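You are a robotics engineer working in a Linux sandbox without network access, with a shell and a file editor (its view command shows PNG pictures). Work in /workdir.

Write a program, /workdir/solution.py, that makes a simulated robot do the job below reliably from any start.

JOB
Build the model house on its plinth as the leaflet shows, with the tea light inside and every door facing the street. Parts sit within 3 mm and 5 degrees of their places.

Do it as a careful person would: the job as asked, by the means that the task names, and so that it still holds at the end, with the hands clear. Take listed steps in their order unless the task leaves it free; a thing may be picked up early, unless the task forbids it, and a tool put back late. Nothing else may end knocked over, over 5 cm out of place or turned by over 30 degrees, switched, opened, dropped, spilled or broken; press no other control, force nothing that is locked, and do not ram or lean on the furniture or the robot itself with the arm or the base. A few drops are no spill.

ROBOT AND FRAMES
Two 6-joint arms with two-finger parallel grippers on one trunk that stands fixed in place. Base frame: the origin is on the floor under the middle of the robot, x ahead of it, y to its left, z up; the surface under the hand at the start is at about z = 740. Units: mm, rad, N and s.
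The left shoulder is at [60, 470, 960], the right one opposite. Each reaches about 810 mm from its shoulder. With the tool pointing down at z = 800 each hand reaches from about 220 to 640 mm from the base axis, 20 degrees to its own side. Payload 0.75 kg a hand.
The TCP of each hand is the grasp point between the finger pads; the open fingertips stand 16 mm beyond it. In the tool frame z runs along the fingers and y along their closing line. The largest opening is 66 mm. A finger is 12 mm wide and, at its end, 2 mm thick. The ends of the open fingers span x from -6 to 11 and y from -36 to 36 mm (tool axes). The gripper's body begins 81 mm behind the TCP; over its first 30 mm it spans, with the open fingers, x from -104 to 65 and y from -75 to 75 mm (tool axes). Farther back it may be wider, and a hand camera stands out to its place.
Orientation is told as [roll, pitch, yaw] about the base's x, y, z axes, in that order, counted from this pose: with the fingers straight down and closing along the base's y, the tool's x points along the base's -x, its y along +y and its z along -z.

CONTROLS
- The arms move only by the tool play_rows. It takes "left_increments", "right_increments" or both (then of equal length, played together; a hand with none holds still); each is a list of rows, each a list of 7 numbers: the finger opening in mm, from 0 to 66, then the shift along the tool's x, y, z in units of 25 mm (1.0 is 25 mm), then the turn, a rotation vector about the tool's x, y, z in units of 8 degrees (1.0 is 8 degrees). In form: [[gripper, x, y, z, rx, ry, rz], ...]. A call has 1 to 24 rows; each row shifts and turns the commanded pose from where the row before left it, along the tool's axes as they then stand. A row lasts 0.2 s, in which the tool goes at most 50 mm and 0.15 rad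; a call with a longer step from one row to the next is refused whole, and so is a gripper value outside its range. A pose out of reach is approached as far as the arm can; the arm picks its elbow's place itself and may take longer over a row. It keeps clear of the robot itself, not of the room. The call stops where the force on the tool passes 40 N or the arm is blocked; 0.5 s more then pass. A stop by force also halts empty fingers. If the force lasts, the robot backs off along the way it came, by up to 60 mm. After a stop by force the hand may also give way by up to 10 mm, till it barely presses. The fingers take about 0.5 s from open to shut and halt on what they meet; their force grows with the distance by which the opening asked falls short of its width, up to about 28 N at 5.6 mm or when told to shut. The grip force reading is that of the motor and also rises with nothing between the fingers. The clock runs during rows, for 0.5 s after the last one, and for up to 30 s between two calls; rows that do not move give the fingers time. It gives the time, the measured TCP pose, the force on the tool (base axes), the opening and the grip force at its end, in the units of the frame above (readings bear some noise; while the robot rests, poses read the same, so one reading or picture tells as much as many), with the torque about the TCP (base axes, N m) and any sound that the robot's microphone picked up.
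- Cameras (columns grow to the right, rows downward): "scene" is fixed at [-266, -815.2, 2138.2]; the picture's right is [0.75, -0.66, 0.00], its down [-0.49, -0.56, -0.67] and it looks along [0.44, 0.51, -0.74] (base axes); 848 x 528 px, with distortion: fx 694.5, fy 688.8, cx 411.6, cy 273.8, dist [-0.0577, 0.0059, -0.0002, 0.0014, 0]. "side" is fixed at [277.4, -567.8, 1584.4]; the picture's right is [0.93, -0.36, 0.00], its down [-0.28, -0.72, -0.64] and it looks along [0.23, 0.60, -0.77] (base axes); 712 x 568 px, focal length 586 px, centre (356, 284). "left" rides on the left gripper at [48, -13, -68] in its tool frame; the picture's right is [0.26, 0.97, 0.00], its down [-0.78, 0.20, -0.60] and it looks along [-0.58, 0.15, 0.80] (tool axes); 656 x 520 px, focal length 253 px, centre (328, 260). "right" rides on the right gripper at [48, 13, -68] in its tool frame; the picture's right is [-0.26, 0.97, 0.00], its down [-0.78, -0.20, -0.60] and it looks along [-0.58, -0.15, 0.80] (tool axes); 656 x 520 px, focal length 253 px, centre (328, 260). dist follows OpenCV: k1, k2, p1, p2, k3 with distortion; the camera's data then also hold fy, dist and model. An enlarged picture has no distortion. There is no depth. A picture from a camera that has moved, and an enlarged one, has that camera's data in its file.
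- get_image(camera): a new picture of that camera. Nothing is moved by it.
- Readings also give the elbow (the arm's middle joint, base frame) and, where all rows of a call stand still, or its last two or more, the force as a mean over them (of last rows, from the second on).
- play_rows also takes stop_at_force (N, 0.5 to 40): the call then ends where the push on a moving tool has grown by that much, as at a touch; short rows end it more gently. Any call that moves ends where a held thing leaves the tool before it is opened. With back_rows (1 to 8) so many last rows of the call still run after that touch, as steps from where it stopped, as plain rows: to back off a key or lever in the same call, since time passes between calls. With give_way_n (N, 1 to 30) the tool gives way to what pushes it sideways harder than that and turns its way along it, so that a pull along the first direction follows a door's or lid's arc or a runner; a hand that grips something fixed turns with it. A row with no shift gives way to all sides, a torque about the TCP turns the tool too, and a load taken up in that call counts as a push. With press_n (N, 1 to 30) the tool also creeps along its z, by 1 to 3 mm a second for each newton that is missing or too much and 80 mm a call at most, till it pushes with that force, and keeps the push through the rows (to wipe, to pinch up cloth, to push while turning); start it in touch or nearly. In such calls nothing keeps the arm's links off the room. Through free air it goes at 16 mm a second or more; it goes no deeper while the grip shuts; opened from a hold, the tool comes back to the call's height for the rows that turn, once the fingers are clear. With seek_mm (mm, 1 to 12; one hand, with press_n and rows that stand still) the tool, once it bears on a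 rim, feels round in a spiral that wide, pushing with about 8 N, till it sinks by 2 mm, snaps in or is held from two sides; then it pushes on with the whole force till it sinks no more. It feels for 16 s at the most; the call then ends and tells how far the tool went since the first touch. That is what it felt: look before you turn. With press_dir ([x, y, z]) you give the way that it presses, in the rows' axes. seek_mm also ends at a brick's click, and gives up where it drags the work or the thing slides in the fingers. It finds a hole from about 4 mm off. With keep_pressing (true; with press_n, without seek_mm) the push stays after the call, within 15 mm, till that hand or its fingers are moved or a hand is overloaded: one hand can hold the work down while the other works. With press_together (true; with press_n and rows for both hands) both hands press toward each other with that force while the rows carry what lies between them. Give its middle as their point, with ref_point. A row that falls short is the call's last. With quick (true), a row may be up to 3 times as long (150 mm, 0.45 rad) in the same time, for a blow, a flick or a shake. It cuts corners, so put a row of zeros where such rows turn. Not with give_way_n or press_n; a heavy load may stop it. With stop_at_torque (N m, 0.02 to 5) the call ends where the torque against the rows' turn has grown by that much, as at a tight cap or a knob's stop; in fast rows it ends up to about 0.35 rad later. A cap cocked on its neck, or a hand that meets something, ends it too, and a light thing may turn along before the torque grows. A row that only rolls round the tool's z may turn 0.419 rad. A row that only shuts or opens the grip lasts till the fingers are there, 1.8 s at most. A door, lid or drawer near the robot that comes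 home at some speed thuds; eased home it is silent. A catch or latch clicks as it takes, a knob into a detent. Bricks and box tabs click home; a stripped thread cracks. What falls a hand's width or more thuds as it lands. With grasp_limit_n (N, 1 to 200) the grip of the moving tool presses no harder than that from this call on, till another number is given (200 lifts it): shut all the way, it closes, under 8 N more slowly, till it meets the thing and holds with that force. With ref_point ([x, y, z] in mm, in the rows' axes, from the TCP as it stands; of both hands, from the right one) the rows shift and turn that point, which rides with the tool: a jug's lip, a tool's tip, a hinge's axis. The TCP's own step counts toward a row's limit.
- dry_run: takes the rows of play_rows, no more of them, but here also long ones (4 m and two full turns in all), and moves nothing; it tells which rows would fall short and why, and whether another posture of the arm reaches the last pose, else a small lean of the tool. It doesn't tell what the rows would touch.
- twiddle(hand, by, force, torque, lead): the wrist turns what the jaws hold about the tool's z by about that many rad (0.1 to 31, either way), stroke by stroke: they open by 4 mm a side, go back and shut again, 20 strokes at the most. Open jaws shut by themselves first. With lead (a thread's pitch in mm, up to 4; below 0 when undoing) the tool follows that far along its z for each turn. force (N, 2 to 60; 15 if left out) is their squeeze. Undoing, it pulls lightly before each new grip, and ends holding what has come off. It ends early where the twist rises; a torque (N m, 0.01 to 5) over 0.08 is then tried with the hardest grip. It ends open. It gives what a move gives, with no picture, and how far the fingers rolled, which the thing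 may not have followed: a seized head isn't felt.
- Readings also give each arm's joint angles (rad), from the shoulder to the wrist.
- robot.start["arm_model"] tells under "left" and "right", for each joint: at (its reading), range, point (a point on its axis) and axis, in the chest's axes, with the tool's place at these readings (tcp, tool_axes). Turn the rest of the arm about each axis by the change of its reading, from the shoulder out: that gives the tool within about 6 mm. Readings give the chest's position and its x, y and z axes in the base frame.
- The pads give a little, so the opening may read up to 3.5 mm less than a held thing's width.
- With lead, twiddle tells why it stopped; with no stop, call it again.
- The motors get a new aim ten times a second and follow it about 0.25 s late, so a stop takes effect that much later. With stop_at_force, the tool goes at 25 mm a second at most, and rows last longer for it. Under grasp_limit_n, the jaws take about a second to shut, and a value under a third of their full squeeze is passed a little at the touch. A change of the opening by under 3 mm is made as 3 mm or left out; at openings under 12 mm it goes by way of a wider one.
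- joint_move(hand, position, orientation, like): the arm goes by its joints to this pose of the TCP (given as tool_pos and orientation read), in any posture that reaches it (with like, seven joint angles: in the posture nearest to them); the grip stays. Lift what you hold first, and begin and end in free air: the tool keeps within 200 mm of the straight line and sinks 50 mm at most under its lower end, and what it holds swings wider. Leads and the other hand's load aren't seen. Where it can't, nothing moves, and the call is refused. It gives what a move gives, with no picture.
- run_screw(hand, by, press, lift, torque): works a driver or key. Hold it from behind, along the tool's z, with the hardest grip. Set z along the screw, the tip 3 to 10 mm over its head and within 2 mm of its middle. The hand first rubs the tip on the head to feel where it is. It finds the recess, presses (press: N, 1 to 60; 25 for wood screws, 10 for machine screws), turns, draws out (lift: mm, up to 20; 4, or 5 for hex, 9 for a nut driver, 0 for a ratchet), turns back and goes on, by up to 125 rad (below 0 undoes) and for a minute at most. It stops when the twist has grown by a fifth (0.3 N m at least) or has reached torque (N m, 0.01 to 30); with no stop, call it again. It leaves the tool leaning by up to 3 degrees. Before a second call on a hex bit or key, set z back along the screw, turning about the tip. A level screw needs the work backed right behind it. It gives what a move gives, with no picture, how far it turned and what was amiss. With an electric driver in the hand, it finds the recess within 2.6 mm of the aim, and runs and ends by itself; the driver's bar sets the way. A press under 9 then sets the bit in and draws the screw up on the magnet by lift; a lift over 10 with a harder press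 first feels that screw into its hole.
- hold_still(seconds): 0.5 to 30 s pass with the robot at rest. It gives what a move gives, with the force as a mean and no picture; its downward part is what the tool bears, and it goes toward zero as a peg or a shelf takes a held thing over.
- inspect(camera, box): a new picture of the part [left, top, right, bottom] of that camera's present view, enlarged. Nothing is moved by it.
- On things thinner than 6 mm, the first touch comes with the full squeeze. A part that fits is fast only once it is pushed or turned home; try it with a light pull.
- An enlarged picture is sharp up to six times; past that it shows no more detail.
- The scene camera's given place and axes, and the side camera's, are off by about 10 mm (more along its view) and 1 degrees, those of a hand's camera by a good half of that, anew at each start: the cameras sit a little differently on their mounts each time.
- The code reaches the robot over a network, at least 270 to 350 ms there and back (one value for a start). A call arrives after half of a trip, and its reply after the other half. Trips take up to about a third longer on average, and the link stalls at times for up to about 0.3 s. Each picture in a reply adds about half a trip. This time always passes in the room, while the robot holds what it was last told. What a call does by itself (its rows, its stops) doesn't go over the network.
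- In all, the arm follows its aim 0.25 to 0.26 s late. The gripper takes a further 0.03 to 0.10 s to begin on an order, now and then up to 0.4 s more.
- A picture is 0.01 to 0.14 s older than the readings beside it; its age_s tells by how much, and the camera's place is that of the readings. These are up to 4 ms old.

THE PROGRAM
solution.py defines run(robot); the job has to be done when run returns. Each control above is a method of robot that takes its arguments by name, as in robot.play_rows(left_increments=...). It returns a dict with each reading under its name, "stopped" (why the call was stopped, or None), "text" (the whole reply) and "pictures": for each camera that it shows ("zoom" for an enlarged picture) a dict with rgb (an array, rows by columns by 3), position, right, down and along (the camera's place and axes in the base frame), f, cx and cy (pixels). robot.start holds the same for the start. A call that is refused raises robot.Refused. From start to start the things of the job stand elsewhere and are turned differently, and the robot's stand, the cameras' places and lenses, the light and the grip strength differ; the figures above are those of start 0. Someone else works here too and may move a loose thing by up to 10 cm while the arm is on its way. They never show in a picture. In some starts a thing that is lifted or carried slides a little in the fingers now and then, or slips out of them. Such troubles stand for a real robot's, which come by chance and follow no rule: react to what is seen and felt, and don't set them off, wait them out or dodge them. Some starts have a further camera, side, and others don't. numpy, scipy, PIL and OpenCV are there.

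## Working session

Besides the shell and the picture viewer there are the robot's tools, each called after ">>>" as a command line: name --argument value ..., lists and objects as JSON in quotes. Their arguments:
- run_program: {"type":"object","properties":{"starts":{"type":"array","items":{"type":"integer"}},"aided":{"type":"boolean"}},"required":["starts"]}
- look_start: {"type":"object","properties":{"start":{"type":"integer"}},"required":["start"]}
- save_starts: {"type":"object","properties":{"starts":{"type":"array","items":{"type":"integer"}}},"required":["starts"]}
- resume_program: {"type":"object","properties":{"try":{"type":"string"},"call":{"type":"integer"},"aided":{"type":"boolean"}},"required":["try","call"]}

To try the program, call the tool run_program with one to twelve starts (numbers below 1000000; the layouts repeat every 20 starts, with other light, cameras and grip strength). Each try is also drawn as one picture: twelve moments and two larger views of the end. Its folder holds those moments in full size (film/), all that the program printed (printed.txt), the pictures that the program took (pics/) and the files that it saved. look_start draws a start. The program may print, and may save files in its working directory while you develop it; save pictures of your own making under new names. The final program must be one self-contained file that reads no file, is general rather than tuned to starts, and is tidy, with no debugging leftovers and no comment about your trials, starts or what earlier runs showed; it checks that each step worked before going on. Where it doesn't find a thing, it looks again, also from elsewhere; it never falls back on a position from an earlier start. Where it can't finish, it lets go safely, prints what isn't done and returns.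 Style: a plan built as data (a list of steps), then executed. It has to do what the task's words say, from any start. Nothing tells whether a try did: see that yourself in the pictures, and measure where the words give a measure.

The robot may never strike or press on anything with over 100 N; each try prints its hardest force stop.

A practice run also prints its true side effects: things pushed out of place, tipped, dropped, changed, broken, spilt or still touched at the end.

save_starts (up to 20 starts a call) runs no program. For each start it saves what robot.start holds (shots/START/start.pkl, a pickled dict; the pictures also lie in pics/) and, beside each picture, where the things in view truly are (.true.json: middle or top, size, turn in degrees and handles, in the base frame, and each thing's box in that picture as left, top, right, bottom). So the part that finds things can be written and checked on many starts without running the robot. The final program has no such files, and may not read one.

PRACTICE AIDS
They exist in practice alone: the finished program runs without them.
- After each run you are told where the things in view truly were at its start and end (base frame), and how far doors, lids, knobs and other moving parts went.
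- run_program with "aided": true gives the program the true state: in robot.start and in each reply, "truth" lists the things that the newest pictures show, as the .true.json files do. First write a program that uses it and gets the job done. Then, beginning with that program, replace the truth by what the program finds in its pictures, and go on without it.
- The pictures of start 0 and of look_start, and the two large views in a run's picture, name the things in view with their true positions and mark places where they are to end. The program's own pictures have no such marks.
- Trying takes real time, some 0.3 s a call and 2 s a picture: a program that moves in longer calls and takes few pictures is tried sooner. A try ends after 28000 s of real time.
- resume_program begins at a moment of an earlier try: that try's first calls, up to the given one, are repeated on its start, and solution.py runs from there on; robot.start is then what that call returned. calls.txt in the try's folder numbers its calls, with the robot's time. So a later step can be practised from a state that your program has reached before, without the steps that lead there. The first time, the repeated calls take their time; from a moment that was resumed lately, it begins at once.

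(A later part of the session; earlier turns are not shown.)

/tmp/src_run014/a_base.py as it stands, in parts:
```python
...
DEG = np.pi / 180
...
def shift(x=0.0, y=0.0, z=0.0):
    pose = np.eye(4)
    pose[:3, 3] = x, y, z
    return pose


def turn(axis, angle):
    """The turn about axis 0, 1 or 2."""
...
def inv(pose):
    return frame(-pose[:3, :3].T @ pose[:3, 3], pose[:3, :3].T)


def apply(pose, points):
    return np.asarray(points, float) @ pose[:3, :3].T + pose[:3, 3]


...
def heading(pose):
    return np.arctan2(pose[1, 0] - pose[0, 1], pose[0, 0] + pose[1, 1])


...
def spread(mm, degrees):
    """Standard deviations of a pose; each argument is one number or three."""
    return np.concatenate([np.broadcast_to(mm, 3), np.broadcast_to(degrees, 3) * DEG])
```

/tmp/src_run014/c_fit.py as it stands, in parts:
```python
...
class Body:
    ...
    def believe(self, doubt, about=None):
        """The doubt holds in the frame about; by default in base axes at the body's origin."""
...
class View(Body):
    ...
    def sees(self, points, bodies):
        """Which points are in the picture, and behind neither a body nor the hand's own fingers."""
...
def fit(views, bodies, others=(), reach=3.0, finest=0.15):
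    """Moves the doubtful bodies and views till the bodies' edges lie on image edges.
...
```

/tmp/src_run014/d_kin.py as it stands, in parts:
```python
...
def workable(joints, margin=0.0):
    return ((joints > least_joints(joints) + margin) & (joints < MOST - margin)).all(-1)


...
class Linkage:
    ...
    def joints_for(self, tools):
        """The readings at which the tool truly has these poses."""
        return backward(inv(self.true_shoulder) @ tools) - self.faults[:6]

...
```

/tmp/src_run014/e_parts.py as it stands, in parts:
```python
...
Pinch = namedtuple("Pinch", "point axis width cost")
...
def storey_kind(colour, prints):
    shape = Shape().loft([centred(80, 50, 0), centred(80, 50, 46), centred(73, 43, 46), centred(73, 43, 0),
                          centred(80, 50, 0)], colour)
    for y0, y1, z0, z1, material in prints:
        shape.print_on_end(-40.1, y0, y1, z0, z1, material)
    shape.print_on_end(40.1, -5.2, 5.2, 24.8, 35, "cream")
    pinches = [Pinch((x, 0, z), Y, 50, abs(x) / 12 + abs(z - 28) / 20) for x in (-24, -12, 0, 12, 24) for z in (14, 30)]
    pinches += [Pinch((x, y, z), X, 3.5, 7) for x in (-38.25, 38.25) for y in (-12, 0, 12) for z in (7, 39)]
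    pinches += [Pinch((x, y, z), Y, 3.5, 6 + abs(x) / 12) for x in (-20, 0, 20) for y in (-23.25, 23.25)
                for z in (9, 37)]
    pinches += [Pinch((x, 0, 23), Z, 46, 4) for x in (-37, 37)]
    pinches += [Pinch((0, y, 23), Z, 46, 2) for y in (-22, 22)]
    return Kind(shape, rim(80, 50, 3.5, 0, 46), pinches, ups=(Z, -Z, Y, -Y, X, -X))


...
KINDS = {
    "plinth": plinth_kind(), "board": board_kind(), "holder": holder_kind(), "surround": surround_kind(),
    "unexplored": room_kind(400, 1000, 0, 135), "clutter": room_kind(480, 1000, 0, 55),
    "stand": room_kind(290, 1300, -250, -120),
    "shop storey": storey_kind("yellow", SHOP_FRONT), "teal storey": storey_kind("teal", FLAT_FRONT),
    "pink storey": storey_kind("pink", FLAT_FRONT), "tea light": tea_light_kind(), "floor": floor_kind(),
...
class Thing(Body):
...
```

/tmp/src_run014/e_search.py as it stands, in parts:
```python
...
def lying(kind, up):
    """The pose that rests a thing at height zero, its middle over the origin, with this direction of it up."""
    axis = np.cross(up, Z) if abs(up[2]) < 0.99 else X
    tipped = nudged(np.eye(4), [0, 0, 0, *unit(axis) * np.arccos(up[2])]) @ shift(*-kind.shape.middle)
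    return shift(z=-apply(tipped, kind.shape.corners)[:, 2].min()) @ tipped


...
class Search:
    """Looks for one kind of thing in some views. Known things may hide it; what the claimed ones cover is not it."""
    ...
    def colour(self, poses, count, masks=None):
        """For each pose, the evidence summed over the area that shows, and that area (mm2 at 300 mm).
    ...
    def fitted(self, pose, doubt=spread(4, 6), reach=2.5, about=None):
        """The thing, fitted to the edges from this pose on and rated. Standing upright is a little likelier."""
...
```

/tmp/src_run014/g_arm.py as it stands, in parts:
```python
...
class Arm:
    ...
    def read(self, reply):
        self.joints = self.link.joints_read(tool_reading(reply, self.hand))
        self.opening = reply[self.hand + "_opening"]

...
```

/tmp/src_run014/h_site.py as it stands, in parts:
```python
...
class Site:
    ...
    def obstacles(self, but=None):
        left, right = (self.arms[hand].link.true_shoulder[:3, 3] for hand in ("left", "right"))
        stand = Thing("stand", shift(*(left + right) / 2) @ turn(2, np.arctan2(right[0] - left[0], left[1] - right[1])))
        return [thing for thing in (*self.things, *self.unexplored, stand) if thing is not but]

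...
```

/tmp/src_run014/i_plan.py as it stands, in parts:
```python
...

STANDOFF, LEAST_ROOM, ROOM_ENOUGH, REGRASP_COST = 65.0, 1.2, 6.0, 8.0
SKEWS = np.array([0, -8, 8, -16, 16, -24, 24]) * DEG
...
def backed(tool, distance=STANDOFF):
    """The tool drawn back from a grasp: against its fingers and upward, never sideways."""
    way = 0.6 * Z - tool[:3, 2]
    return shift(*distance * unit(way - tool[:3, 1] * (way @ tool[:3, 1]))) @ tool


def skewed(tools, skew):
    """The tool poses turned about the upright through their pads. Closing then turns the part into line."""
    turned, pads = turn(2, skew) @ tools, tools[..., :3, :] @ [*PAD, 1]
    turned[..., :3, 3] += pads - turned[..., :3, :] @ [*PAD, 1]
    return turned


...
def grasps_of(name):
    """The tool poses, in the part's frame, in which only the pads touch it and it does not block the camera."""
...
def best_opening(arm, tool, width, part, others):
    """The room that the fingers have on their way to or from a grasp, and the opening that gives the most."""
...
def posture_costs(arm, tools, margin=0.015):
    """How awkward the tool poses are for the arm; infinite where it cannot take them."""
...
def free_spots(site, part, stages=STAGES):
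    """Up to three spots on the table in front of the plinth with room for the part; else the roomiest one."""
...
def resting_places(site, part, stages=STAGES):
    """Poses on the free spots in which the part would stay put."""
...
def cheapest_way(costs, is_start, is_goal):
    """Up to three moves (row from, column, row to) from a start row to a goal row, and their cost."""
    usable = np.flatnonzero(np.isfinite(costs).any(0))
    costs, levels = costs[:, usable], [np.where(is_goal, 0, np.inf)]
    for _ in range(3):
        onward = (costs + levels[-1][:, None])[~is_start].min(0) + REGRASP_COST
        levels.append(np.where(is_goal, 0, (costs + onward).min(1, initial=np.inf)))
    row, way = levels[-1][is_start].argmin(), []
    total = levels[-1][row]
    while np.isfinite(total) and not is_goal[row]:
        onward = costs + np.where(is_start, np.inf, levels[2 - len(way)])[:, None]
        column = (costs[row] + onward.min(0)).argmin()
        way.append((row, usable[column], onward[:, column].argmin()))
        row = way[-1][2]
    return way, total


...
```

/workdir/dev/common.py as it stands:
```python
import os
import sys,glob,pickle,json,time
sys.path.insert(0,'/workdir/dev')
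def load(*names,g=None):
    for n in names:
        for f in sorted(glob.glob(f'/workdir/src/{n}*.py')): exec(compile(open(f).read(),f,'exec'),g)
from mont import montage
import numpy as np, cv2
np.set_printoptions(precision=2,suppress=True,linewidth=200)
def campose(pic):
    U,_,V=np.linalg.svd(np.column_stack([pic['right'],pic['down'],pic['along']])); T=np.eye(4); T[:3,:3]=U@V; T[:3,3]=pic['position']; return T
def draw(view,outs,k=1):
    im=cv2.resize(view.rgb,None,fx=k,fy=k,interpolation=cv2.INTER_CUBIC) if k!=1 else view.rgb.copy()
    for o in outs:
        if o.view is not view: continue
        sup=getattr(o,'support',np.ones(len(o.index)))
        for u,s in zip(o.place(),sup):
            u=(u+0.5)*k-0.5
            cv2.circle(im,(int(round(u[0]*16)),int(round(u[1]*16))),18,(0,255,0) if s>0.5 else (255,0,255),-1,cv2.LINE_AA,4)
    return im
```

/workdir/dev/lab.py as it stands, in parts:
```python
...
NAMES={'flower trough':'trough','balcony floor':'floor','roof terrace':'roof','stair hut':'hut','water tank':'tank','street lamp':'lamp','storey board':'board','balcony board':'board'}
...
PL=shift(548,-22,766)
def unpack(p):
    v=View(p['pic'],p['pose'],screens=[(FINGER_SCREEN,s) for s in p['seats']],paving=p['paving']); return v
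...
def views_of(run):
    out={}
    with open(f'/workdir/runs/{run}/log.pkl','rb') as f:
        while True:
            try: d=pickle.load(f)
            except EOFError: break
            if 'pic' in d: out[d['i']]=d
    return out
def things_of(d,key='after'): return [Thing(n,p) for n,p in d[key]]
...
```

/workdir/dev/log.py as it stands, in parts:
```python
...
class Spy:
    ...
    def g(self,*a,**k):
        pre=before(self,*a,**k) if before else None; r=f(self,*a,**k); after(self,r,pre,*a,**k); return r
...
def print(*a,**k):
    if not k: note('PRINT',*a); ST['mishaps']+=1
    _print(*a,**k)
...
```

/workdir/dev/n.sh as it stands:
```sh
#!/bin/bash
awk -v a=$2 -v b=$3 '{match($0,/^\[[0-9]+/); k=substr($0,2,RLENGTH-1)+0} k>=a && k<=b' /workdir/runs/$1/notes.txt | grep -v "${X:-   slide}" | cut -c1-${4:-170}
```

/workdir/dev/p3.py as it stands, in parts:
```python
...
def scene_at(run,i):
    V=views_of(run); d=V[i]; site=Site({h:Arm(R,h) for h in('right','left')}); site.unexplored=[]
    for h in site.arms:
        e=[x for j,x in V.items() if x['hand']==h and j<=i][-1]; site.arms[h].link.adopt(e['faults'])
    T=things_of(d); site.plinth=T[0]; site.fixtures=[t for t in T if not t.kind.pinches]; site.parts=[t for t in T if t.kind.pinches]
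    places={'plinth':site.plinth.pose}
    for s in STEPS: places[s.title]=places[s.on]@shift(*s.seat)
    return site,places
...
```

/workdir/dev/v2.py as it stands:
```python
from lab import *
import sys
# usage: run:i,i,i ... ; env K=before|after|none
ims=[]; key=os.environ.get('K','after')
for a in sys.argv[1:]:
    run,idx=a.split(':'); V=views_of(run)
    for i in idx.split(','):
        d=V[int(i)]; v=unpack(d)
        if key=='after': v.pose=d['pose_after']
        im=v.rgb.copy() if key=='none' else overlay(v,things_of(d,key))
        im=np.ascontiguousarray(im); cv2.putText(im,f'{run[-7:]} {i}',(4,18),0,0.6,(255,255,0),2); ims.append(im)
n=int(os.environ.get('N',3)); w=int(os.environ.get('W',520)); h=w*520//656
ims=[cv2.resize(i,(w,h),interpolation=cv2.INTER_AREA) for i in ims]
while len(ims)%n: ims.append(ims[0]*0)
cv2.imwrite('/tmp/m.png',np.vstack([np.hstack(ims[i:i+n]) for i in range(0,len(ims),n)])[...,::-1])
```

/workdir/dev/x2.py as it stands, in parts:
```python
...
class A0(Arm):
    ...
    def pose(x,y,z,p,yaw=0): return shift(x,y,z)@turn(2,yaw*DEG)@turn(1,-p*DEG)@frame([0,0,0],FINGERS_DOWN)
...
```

View /tmp/m.png

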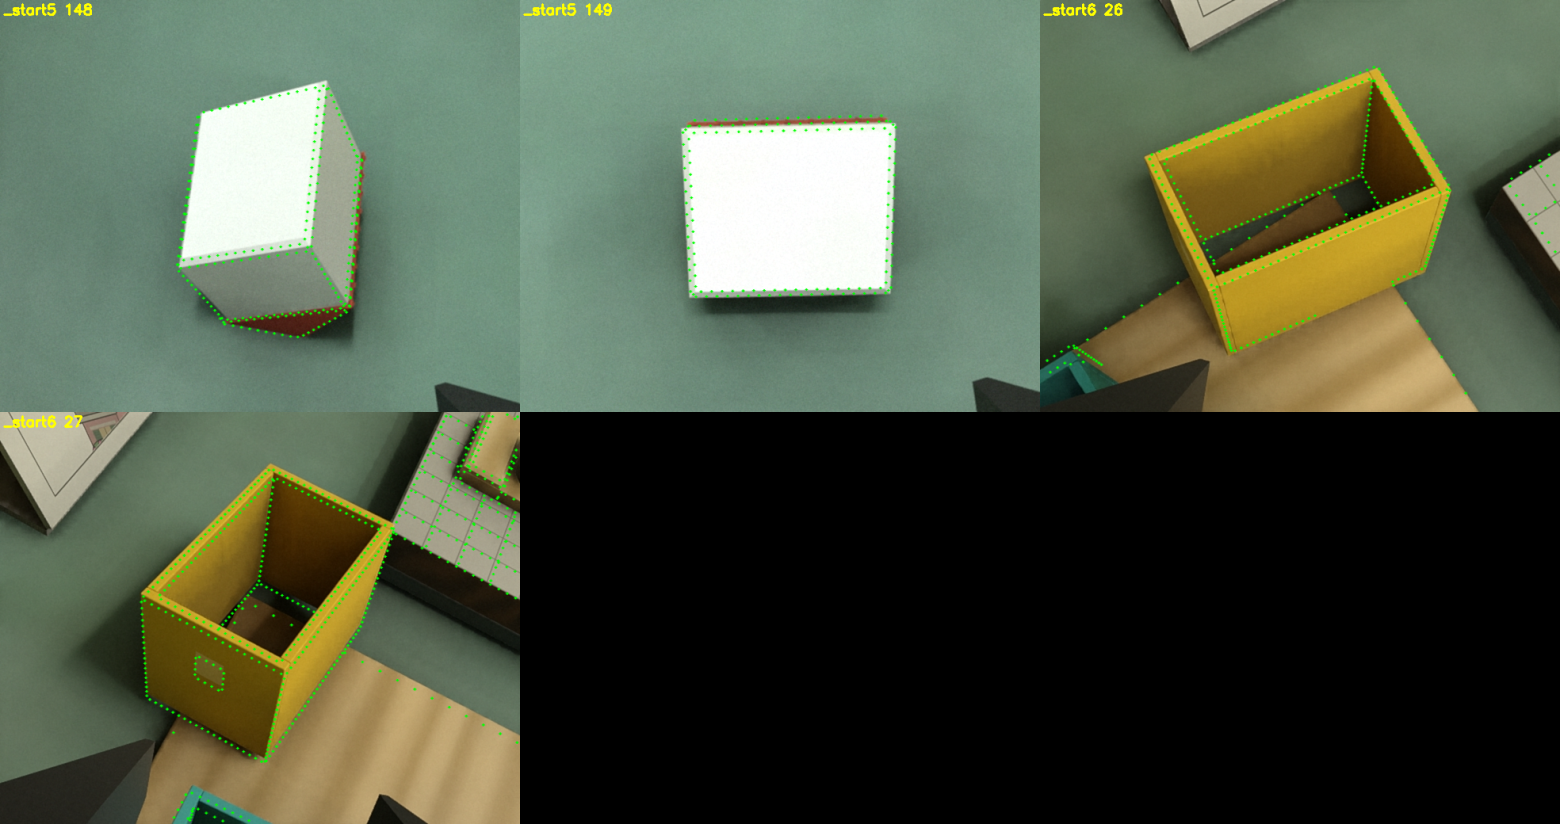

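```bash
cd /workdir && cat > dev/p4.py <<'EOF'
from p3 import *
import lab
site,places=scene_at('014_start5',149); part=[p for p in site.parts if p.name=='hut'][0]; goals=[places['stair hut']]
G=grasps_of('hut'); print(len(G))
R_=resting_places(site,part); print(len(R_),[(PL@inv(site.plinth.pose)@s)[:2,3].round() for s in free_spots(site,part)])
# for each stance: which grasps are usable somewhere
import collections
def usable(poses):
    ok=set()
    for ai,arm in enumerate(site.arms.values()):
        for p in poses:
            tools=p@np.array([g.tool for g in G]); c=posture_costs(arm,tools)
            for i in np.flatnonzero(np.isfinite(c)):
                if (ai,i) in ok: continue
                if workable(arm.link.joints_for(np.array([backed(tools[i]),shift(z=40)@tools[i]]))).all() and best_opening(arm,tools[i],G[i].width,Thing('hut',p),site.obstacles(but=part))[0]>=LEAST_ROOM: ok.add((ai,i))
    return ok
U={}
for up in part.kind.ups: U[str(up)]=usable([p for p in R_ if p[2,:3]@up>0.9][::2])
U['start']=usable([part.pose]); U['goal']=usable(goals)
for a in U: print(a,len(U[a]),{b:len(U[a]&U[b]) for b in U if b!=a})
EOF
python3 dev/p4.py
```

```text
432
270 [array([343.,  -7.]), array([ 358., -127.]), array([348., 103.])]
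[0. 0. 1.] 276 {'[0. 1. 0.]': 31, '[-0. -1. -0.]': 31, '[1. 0. 0.]': 26, '[-1. -0. -0.]': 26, 'start': 0, 'goal': 0}
[0. 1. 0.] 140 {'[0. 0. 1.]': 31, '[-0. -1. -0.]': 0, '[1. 0. 0.]': 0, '[-1. -0. -0.]': 0, 'start': 0, 'goal': 0}
[-0. -1. -0.] 140 {'[0. 0. 1.]': 31, '[0. 1. 0.]': 0, '[1. 0. 0.]': 0, '[-1. -0. -0.]': 0, 'start': 0, 'goal': 6}
[1. 0. 0.] 130 {'[0. 0. 1.]': 26, '[0. 1. 0.]': 0, '[-0. -1. -0.]': 0, '[-1. -0. -0.]': 0, 'start': 29, 'goal': 0}
[-1. -0. -0.] 130 {'[0. 0. 1.]': 26, '[0. 1. 0.]': 0, '[-0. -1. -0.]': 0, '[1. 0. 0.]': 0, 'start': 0, 'goal': 11}
start 42 {'[0. 0. 1.]': 0, '[0. 1. 0.]': 0, '[-0. -1. -0.]': 0, '[1. 0. 0.]': 29, '[-1. -0. -0.]': 0, 'goal': 0}
goal 17 {'[0. 0. 1.]': 0, '[0. 1. 0.]': 0, '[-0. -1. -0.]': 6, '[1. 0. 0.]': 0, '[-1. -0. -0.]': 11, 'start': 0}
```

```bash
cd /workdir && python3 - <<'EOF'
def sub(f,a,b):
    s=open('src/'+f).read(); assert s.count(a)==1,(f,a,s.count(a)); open('src/'+f,'w').write(s.replace(a,b))
sub('i_plan.py','''    """Up to three moves (row from''','''    """The moves (row from''')
sub('i_plan.py','for _ in range(3):\n        onward','for _ in range(MOST_MOVES):\n        onward')
sub('i_plan.py','levels[2 - len(way)]','levels[-2 - len(way)]')
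sub('i_plan.py','STANDOFF, LEAST_ROOM, ROOM_ENOUGH, REGRASP_COST = 65.0, 1.2, 6.0, 8.0','STANDOFF, LEAST_ROOM, ROOM_ENOUGH = 65.0, 1.2, 6.0\nREGRASP_COST, MOST_MOVES = 8.0, 5')
sub('e_parts.py','''    pinches += [Pinch((x, y, z), Y, 3.5, 6''','''    pinches += [Pinch((x, y, 42), X, 3.5, 12) for x in (-38.25, 38.25) for y in (-14, 14)]
    pinches += [Pinch((x, y, z), Y, 3.5, 6''')
EOF
cat > dev/p5.py <<'EOF'
from p3 import *
site=Site({h:Arm(R,h) for h in('right','left')}); site.unexplored=[]; site.plinth=Thing('plinth',PL); site.fixtures=[site.plinth,Thing('surround',PL)]
def can(part):
    G=grasps_of(part.name); others=site.obstacles(but=part); T=np.array([g.tool for g in G])
    for sk in SKEWS:
        for arm in site.arms.values():
            tools=skewed(part.pose@T,sk); c=posture_costs(arm,tools)
            for i in np.argsort(c)[:np.isfinite(c).sum()]:
                if workable(arm.link.joints_for(np.array([backed(tools[i]),shift(z=40)@tools[i]]))).all() and best_opening(arm,tools[i],G[i].width,part,others)[0]>=LEAST_ROOM: return True
if __name__=='__main__':
  for name in sys.argv[1:]:
    k=KINDS[name]
    for y in 110,230:
        out=[]
        for yaw in range(0,360 if name=='floor' else 180,15):
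            x=720
            while x>500 and not can(Thing(name,shift(x,y,744)@turn(2,yaw*DEG)@lying(k,Z))): x-=20
            out.append(x)
        print(name,y,out,flush=True)
EOF
python3 dev/p3.py 014_start5 149 "stair hut" | head -1; python3 dev/p3.py 014_start6 27 shop | grep -v '\[\]'; time python3 dev/p5.py "shop storey" floor roof hut tank trough "tea light"
```

```text
('right', np.float64(53.33355082846342), np.False_) 14.62852168083191
('left', np.float64(50.14814090112724), np.False_) 5.3972790241241455
left 0 1 1 ['1.5 True w3.5 [38, -14, 42] 42^']
left -8 3 1 ['3.2 True w3.5 [38, -14, 42] 42v', '1.0 True w3.5 [38, -12, 39] 42v', '1.0 True w3.5 [38, -14, 42] 42^']
left -16 3 1 ['2.0 True w3.5 [38, -14, 42] 42v', '-0.4 True w3.5 [38, -14, 42] 42^', '-0.9 True w3.5 [38, -12, 39] 42v']
left -24 2 0 ['-0.1 True w3.5 [38, -14, 42] 42v', '-1.3 True w3.5 [38, -12, 39] 42v']
shop storey 110 [720, 720, 700, 700, 680, 700, 700, 700, 720, 720, 720, 720]
shop storey 230 [720, 720, 720, 720, 720, 720, 700, 720, 720, 720, 720, 720]
floor 110 [700, 720, 720, 700, 700, 680, 660, 700, 720, 720, 720, 720, 720, 700, 660, 680, 700, 700, 700, 720, 700, 720, 720, 700]
floor 230 [720, 720, 720, 720, 720, 720, 720, 700, 720, 720, 720, 720, 720, 720, 720, 680, 700, 700, 720, 720, 720, 720, 720, 720]
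roof 110 [720, 680, 620, 600, 600, 620, 640, 680, 700, 720, 720, 720]
roof 230 [720, 720, 720, 680, 660, 660, 680, 700, 700, 720, 720, 720]
hut 110 [700, 700, 700, 720, 720, 720, 720, 700, 700, 700, 700, 700]
hut 230 [720, 720, 720, 720, 720, 720, 720, 720, 720, 720, 720, 720]
tank 110 [700, 700, 700, 700, 700, 700, 700, 680, 700, 700, 700, 700]
tank 230 [720, 720, 720, 720, 720, 720, 720, 720, 720, 720, 720, 720]
trough 110 [700, 700, 700, 700, 700, 700, 700, 700, 700, 700, 700, 700]
trough 230 [720, 720, 720, 720, 720, 720, 720, 720, 720, 720, 720, 720]
tea light 110 [700, 700, 700, 700, 700, 700, 700, 700, 700, 700, 700, 700]
tea light 230 [720, 720, 720, 720, 720, 720, 720, 720, 720, 720, 720, 720]
real	0m17.298s
user	0m17.382s
sys	0m0.076s
```

```bash
cd /workdir && for r in runs/013* runs/014*; do echo -n "${r:5}: "; grep -A1 -E "LOSE" $r/notes.txt | grep -E "LOSE|found" | sed -E 's/\[[0-9]+ [0-9]+s\] +//; s/ +/ /g; s/ (view[0-9]+|[0-9.]+\/[0-9.]+)//' | head -6 | tr '\n' ';'; echo; done
```

```text
013_start0: 
013_start10: LOSE floor [ 601.9 -261.5 758.8] y-0 t0;found floor [ 572.1 -250.5 760.2] y-1 t0;
013_start11: LOSE tank [ 466.6 -215.3 769. ] y-31 t1;found tank [ 486.4 -265.8 769.4] y-41 t1;
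013_start13: LOSE trough [347.9 102.2 756. ] y-80 t0;found trough [327.8 37.1 754.6] y100 t1;
013_start15: 
013_start3: LOSE lamp [339.4 -4.6 791.7] y-92 t39;
013_start7: 
013_start8: 
014_start1: LOSE tea light [522. 197.8 767.5] y-16 t1;found tea light [516.3 255. 766. ] y12 t0;LOSE hut [ 455.3 -182.9 770.4] y-4 t1;found hut [ 455.2 -182.9 769.5] y-4 t2;LOSE hut [ 455.2 -182.9 769.5] y-4 t2;found hut [ 455.3 -182.8 769.3] y-4 t2;
014_start12: LOSE tea light [463. 222.7 768.1] y160 t0;found tea light [510.5 194.7 766.6] y173 t1;
014_start14: LOSE tea light [490.9 120.4 767.9] y-2 t1;found tea light [486.1 170.5 766.8] y-13 t0;LOSE floor [334.8 -4.7 797.5] y-177 t64;PRINT Mishap: the floor is not found.;
014_start2: 
014_start4: LOSE hut [ 506.4 -166.5 769.4] y-60 t1;found hut [ 505.9 -166.7 770.1] y-60 t0;LOSE hut [ 505.9 -166.7 770.1] y-60 t0;found hut [ 506.5 -166.9 769.6] y-60 t0;
014_start5: 
014_start6: 
014_start9: LOSE tank [ 484.6 -257.7 768.2] y1 t0;found tank [ 574.3 -249.9 768.8] y2 t0;
```

```bash
cd /workdir && dev/n.sh 014_start12 85 245 190 | grep -v "  fingers"
```

```text
[87 289s]   pressed [ 0.6 -0.5  1.2]
[95 314s]  view32 tea light 0.88/0.82 moved [-2.   0.9 -0.7] [ 0.1  0.6 -0. ]
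[95 314s]  IN PLACE tea light [-0.7  0.6  1.3] [-0.5 -0.2  0. ]
[99 322s]  view34 shop storey 0.72/0.83 moved [ 0.1 -0.7 -0.6] [-0.   0.1 -0. ]
[99 322s] PLAN shop : shop storey [575.5 130.5 770.6] y75 t0 left w3.5 at [38.2 -0.  39. ] 20v 20v skew 0 cost 31 [343.  -7. 740.]
[103 331s]  view37 shop storey 0.97/0.84 moved [0.  0.3 0. ] [ 0.1 -0.1  0. ]
[109 342s]  view38 hand shop storey 0.95/0.84 slid [-1.6 -0.1 -2.4] [ 0.1 -0.1 -0.2]
[112 349s]  view39 hand shop storey 0.98/0.85 slid [ 0.1  0.1 -0.1] [-0.2  0.1 -0.1]
[115 354s]   pressed [-1.1  0.7  0.2]
[118 359s] PLAN shop : shop storey [341.9  -6.4 763.1] y100 t0 right w50 at [-24.   0.  30.] 50^ 50^ skew 0 cost 16 FINAL
[123 369s]  view42 shop storey 0.33/0.77 moved [-1.4  0.  -0.7] [ 0.2 -0.2  0.6]
[130 381s]  view43 hand shop storey 0.33/0.79 slid [ 1.3  0.5 -1. ] [ 0.7  0.1 -0.3]
[134 402s]  view44 hand shop storey 0.42/0.74 slid [-0.  0. -0.] [-0.  -0.1 -0. ]
[134 402s]   support [0. 0. 0.] [0. 0. 0.] reckoned [ 0.2 -0.1 -0.3] [-0. -0. -0.]
[143 417s]   pressed [2.1 0.4 7.5]
[147 422s]  view45 hand shop storey 0.44/0.73 slid [ 0.1  0.  -0.3] [-0.  -0.1  0.1]
[147 422s]   support [0. 0. 0.] [0. 0. 0.] reckoned [-0.   0.2 -0.1] [-0.  0.  0.]
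[153 433s]   pressed [ 1.  -1.2  0.7]
[165 472s]  view47 shop storey 0.56/0.76 moved [-1.1  1.4 -0.9] [0.  0.1 0. ]
[165 472s]   TURNED [-0. -0.  0.] [   0.4    0.4 -180. ] 2.1994105399779893
[165 472s]  NOT IN PLACE shop [-0.2  0.5 -0.6] [ -0.2  -0.2 179.9]
[171 504s]   hidden tea light
[171 504s]  CHECKED house, open: ['shop'] view49
[171 504s] PLAN shop : shop storey [570.  -21.5 788.4] y180 t0 right w50 at [-0.  0. 30.] 50^ 50^ skew 0 cost 28 [ 328. -227.  740.]
[175 509s]  view52 shop storey 0.97/0.83 moved [ 0.  -0.5  0.1] [ 0.1 -0.1 -0. ]
[182 522s]  view53 hand shop storey 0.46/0.84 slid [ 1.8  0.6 -0.7] [-0.2  0.2  0.7]
[185 530s]  view54 hand shop storey 0.70/0.85 slid [-0.1  0.   0.1] [-0.1  0.1 -0. ]
[189 537s]   pressed [0.3 1.5 0.7]
[192 542s] PLAN shop : shop storey [ 328.2 -225.5  763.7] y100 t0 right w50 at [-24.   0.  30.] 50^ 50^ skew 0 cost 16 FINAL
[197 553s]  view57 shop storey 0.34/0.85 moved [ 0.1  1.5 -1. ] [0.  0.2 0.3]
[204 565s]  view58 hand shop storey 0.49/0.85 slid [2.1 0.5 0.2] [0.4 0.5 0.1]
[208 586s]  view59 hand shop storey 0.73/0.84 slid [-0.   0.  -0.1] [-0.  -0.1  0. ]
[208 586s]   support [0. 0. 0.] [0. 0. 0.] reckoned [0. 0. 0.] [-0.  -0.1 -0. ]
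[214 597s]   pressed [2.3 1.9 8.5]
[218 602s]  view60 hand shop storey 0.66/0.84 slid [ 0.   0.  -0.1] [ 0.  -0.   0.1]
[218 602s]   support [0. 0. 0.] [0. 0. 0.] reckoned [-0.1 -0.1 -0.1] [-0.  0.  0.]
[226 615s]   pressed [ 0.9 -1.3  1.1]
[238 655s]  view62 shop storey 0.70/0.81 moved [-0.2  1.5 -1.5] [ 0.3 -0.7  0.1]
[238 655s]   TURNED [-0.4 -0.1 -0. ] [-0.1  0.6  0.1] 1.1848962170586377
[238 655s]  IN PLACE shop [ 0.1  0.1 -0.5] [ 0.  -0.1  0. ]
[244 689s]  view64 floor 0.82/0.81 moved [ 0.5  0.2 -0.9] [-0.4  0.2  0.1]
```

```bash
cd /workdir && N=3 python3 dev/v2.py 014_start12:33,34,37,42,46,47
```

```text
(no output)
```

View /tmp/m.png

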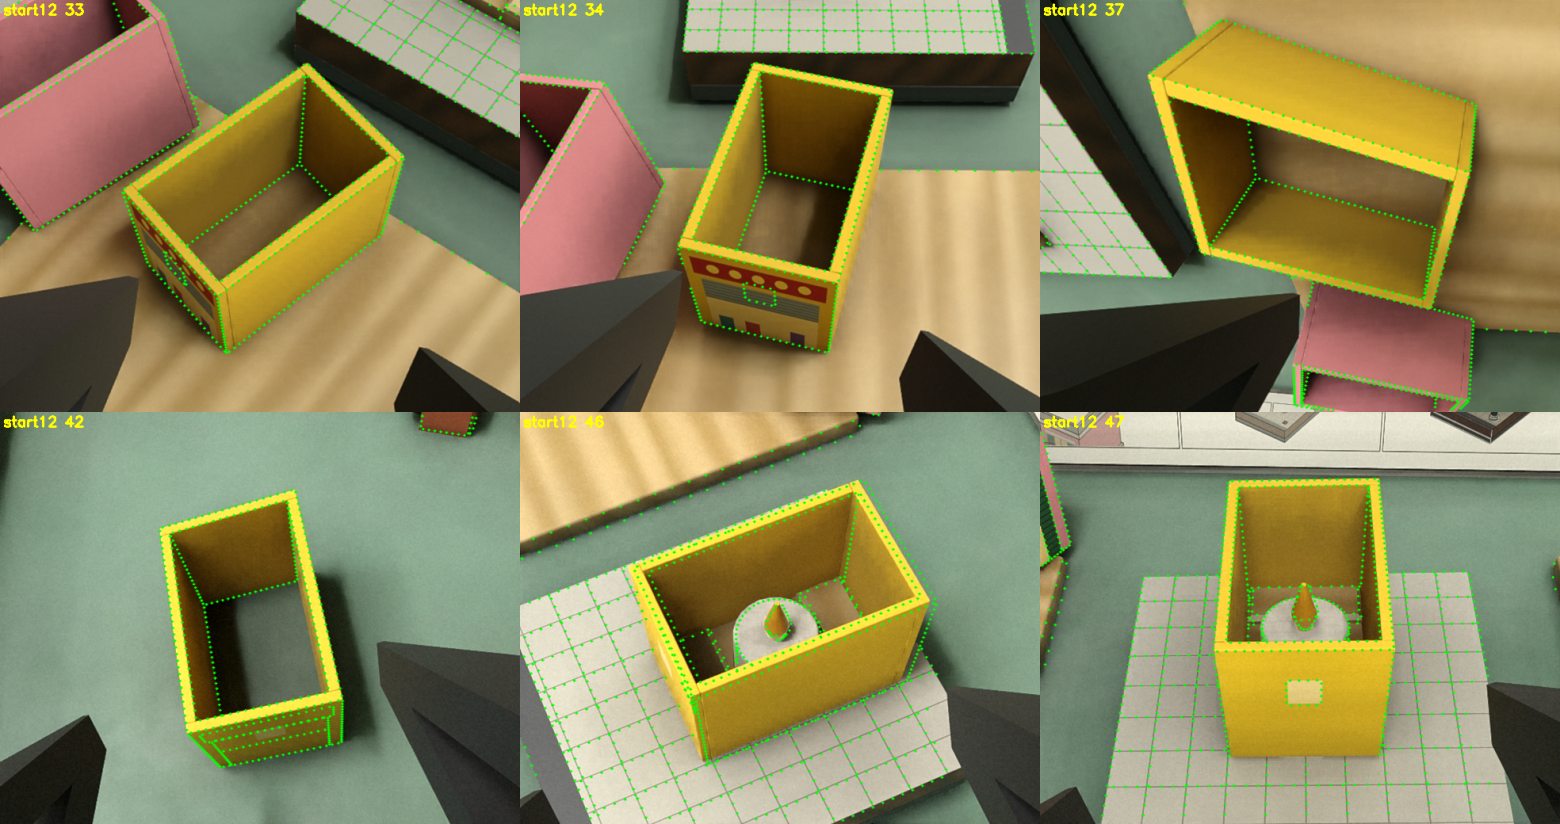

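```bash
cd /workdir && cat > dev/r1.py <<'EOF'
from lab import *
# collect close-view pairs of storeys/huts with truth-based correct orientation
D=[]
for run in sorted(glob.glob('runs/013*')+glob.glob('runs/014*')):
    V=views_of(run.split('/')[-1]); notes=open(run+'/notes.txt').read()
    import re
    for m in re.finditer(r'view(\d+) (shop storey|teal storey|pink storey|hut) [\d.]+/',notes):
        i=int(m[1]); d=V.get(i); e=V.get(i-1)
        if not d or not e or d['held'] or e['hand']!=d['hand'] or d['n']-e['n']<2: continue
        T=things_of(d); P=[t for t in T if t.name==m[2]]
        if not P: continue
        W=PL@inv(T[0].pose); tr=[t for t in (d['truth'] or []) if NAMES.get(t['name'],t['name'])==m[2]]
        if not tr or P[0].pose[2,2]<0.9: continue
        err=(heading(W@P[0].pose)/DEG-tr[0]['yaw']-90+180)%360-180
        D.append((run[5:],i,m[2],err,e,d))
pickle.dump(D,open('/tmp/flip.pkl','wb')); print(len(D),[(a,i,n,round(e)) for a,i,n,e,_,_ in D if abs(e)>20])
EOF
python3 dev/r1.py; cat > dev/r2.py <<'EOF'
from lab import *
D=pickle.load(open('/tmp/flip.pkl','rb')); R=[]
for run,i,name,err,e,d in D:
    vs=[unpack(x).believe(spread(0.6,0.1)) for x in (e,d)]; T=things_of(d); part=[t for t in T if t.name==name][0]
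    good=part.pose@turn(2,np.pi*(abs(err)>90)); S=Search(name,vs,[t for t in T if t is not part]); o=[]
    for p in good,good@turn(2,np.pi):
        t=S.fitted(p); spots=apply(t.pose,S.shape.spots[:1500]); ev,sh=S.colour(t.pose[None],1500,[v.sees(spots,[t,*S.known]) for v in vs])[:,0]
        o.append((t.edges,ev,sh,t.merit,t.rating))
    front=(apply(inv(good),vs[1].pose[:3,3])[0]<0)
    R.append((run,i,name,front,o))
pickle.dump(R,open('/tmp/flipR.pkl','wb'))
for name in 'shop storey','teal storey','pink storey','hut':
  for front in True,False:
    L=sorted([r for r in R if r[2]==name and r[3]==front],key=lambda r:r[4][0][4]/r[4][1][4])
    print(name,'front' if front else 'back',len(L))
    for r in L[:4]: g,b=r[4]; print('   ',r[0],r[1],f'edges {g[0]:.3f}/{b[0]:.3f} ev {g[1]:.0f}/{b[1]:.0f} shown {g[2]:.0f} merit {g[3]:.0f}/{b[3]:.0f} ratio {g[4]/b[4]:.2f}')
    if L: print('    least ev diff',sorted(round(r[4][0][1]-r[4][1][1]) for r in L)[:5],'merit diff',sorted(round(r[4][0][3]-r[4][1][3]) for r in L)[:5])
EOF
time python3 dev/r2.py
```

```text
130 [('014_start12', 34, 'shop storey', -180)]
shop storey front 24
    014_start12 34 edges 0.845/0.826 ev 31429/34304 shown 19823 merit 37932/39560 ratio 1.02
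    014_start5 20 edges 0.843/0.835 ev 31103/30221 shown 17529 merit 36638/35137 ratio 1.07
    013_start7 28 edges 0.848/0.839 ev 24038/22118 shown 15728 merit 29307/26802 ratio 1.13
    014_start9 30 edges 0.844/0.833 ev 32194/28064 shown 16725 merit 37672/32910 ratio 1.19
    least ev diff [-2875, 882, 1919, 3599, 4130] merit diff [-1628, 1501, 2505, 4068, 4762]
shop storey back 21
    013_start10 27 edges 0.852/0.776 ev 35351/26546 shown 15917 merit 40377/31285 ratio 1.70
    014_start6 27 edges 0.853/0.797 ev 40782/27713 shown 19903 merit 46300/33138 ratio 1.70
    014_start6 51 edges 0.852/0.800 ev 40203/26598 shown 19650 merit 45694/32036 ratio 1.71
    014_start6 43 edges 0.853/0.799 ev 38408/25408 shown 19132 merit 43874/30803 ratio 1.72
    least ev diff [8804, 10627, 11527, 12987, 12999] merit diff [9092, 11147, 11796, 13023, 13071]
teal storey front 26
    014_start2 60 edges 0.837/0.820 ev 34242/28690 shown 15354 merit 39532/33287 ratio 1.26
    014_start2 72 edges 0.832/0.813 ev 34399/29238 shown 15273 merit 39265/33292 ratio 1.26
    014_start14 72 edges 0.827/0.809 ev 32350/27404 shown 14365 merit 37102/31359 ratio 1.26
    014_start5 75 edges 0.831/0.806 ev 32745/28460 shown 14908 merit 37482/32415 ratio 1.26
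    least ev diff [4160, 4285, 4477, 4590, 4663] merit diff [5066, 5102, 5244, 5285, 5379]
teal storey back 4
    014_start12 75 edges 0.843/0.770 ev 51566/49719 shown 21672 merit 57082/55009 ratio 1.36
    014_start4 52 edges 0.852/0.757 ev 33925/32144 shown 14540 merit 38768/36505 ratio 1.51
    014_start14 60 edges 0.849/0.750 ev 31146/27995 shown 13493 merit 35716/32092 ratio 1.61
    013_start15 52 edges 0.831/0.714 ev 34075/24427 shown 15637 merit 38673/28483 ratio 2.13
    least ev diff [1781, 1847, 3151, 9648] merit diff [2073, 2262, 3624, 10190]
pink storey front 22
    014_start9 97 edges 0.848/0.837 ev 34383/30623 shown 15382 merit 40147/35682 ratio 1.17
    014_start4 99 edges 0.853/0.833 ev 35196/28654 shown 16390 merit 40256/33024 ratio 1.30
    013_start10 115 edges 0.832/0.817 ev 34475/27345 shown 15508 merit 39132/31416 ratio 1.31
    014_start5 117 edges 0.834/0.817 ev 33068/26129 shown 14591 merit 37697/30152 ratio 1.32
    least ev diff [3760, 6541, 6938, 7130, 7337] merit diff [4465, 7232, 7544, 7716, 8195]
pink storey back 6
    014_start12 107 edges 0.840/0.756 ev 56136/49364 shown 25875 merit 61686/54540 ratio 1.55
    013_start11 105 edges 0.848/0.757 ev 39495/33630 shown 17267 merit 44710/38372 ratio 1.63
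    014_start1 106 edges 0.841/0.754 ev 43119/33243 shown 17687 merit 47950/37698 ratio 1.76
    013_start3 96 edges 0.853/0.733 ev 48086/35239 shown 20455 merit 53141/39609 ratio 2.11
    least ev diff [5864, 6772, 9876, 10657, 11539] merit diff [6339, 7145, 10252, 11331, 12575]
hut front 21
    013_start7 115 edges 0.829/0.826 ev 23320/22114 shown 9766 merit 25462/24193 ratio 1.06
    014_start9 132 edges 0.829/0.833 ev 22744/20362 shown 9778 merit 25715/22875 ratio 1.11
    014_start2 132 edges 0.818/0.809 ev 24674/22650 shown 10734 merit 27859/25329 ratio 1.14
    013_start3 150 edges 0.827/0.828 ev 20480/18029 shown 9113 merit 22732/19906 ratio 1.14
    least ev diff [1206, 2024, 2381, 2420, 2451] merit diff [1268, 2531, 2783, 2825, 2840]
hut back 6
    013_start11 157 edges 0.788/0.714 ev 21268/19855 shown 10642 merit 23357/21853 ratio 1.43
    014_start4 129 edges 0.819/0.722 ev 21261/20788 shown 10379 merit 23685/23122 ratio 1.49
    013_start3 138 edges 0.828/0.725 ev 24091/20097 shown 10158 merit 26600/22459 ratio 1.76
    013_start8 119 edges 0.832/0.724 ev 24115/20267 shown 10229 merit 26448/22493 ratio 1.78
    least ev diff [473, 1412, 3847, 3993, 4891] merit diff [564, 1504, 3955, 4141, 5142]
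real	0m26.230s
user	0m26.148s
sys	0m0.313s
```

```bash
cd /workdir && cat > dev/r3.py <<'EOF'
from lab import *
D=pickle.load(open('/tmp/flip.pkl','rb')); R=[]; seen=set()
for run,i,name,err,e,d in D:
    if run=='014_start6' and i>27: continue
    vs=[unpack(x).believe(spread(0.6,0.1)) for x in (e,d)]; T=things_of(d); part=[t for t in T if t.name==name][0]
    good=part.pose@turn(2,np.pi*(abs(err)>90)); K=[t for t in T if t is not part]; o=[]
    for p in good,good@turn(2,np.pi):
        t=Thing(name,p).believe(spread(4,6)); ol=fit(vs,[t],K,2.5,0.25)
        for v in vs: v.pose=v.expected
        s=np.concatenate([x.support for x in ol]); o.append([(s-c).sum() for c in (0.5,0.55,0.6,0.65)])
    R.append((run,i,name,(apply(inv(good),vs[1].pose[:3,3])[0]<0),np.subtract(*o)))
for name in 'shop storey','teal storey','pink storey','hut':
  for front in True,False:
    L=np.array([r[4] for r in R if r[2]==name and r[3]==front]); print(name,front,len(L),'min',L.min(0).round(),'med',np.median(L,0).round())
EOF
python3 dev/r3.py
```

```text
shop storey True 24 min [32. 29. 26. 22.] med [50. 44. 38. 33.]
shop storey False 8 min [12. 17. 21. 25.] med [32. 37. 41. 45.]
teal storey True 26 min [41. 37. 32. 27.] med [51. 45. 39. 34.]
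teal storey False 4 min [23. 28. 33. 38.] med [37. 42. 46. 51.]
pink storey True 22 min [36. 32. 28. 24.] med [44. 40. 35. 31.]
pink storey False 6 min [30. 35. 39. 44.] med [45. 49. 54. 58.]
hut True 21 min [4. 4. 3. 3.] med [24. 20. 17. 14.]
hut False 6 min [ 9. 11. 14. 16.] med [12. 17. 21. 25.]
```

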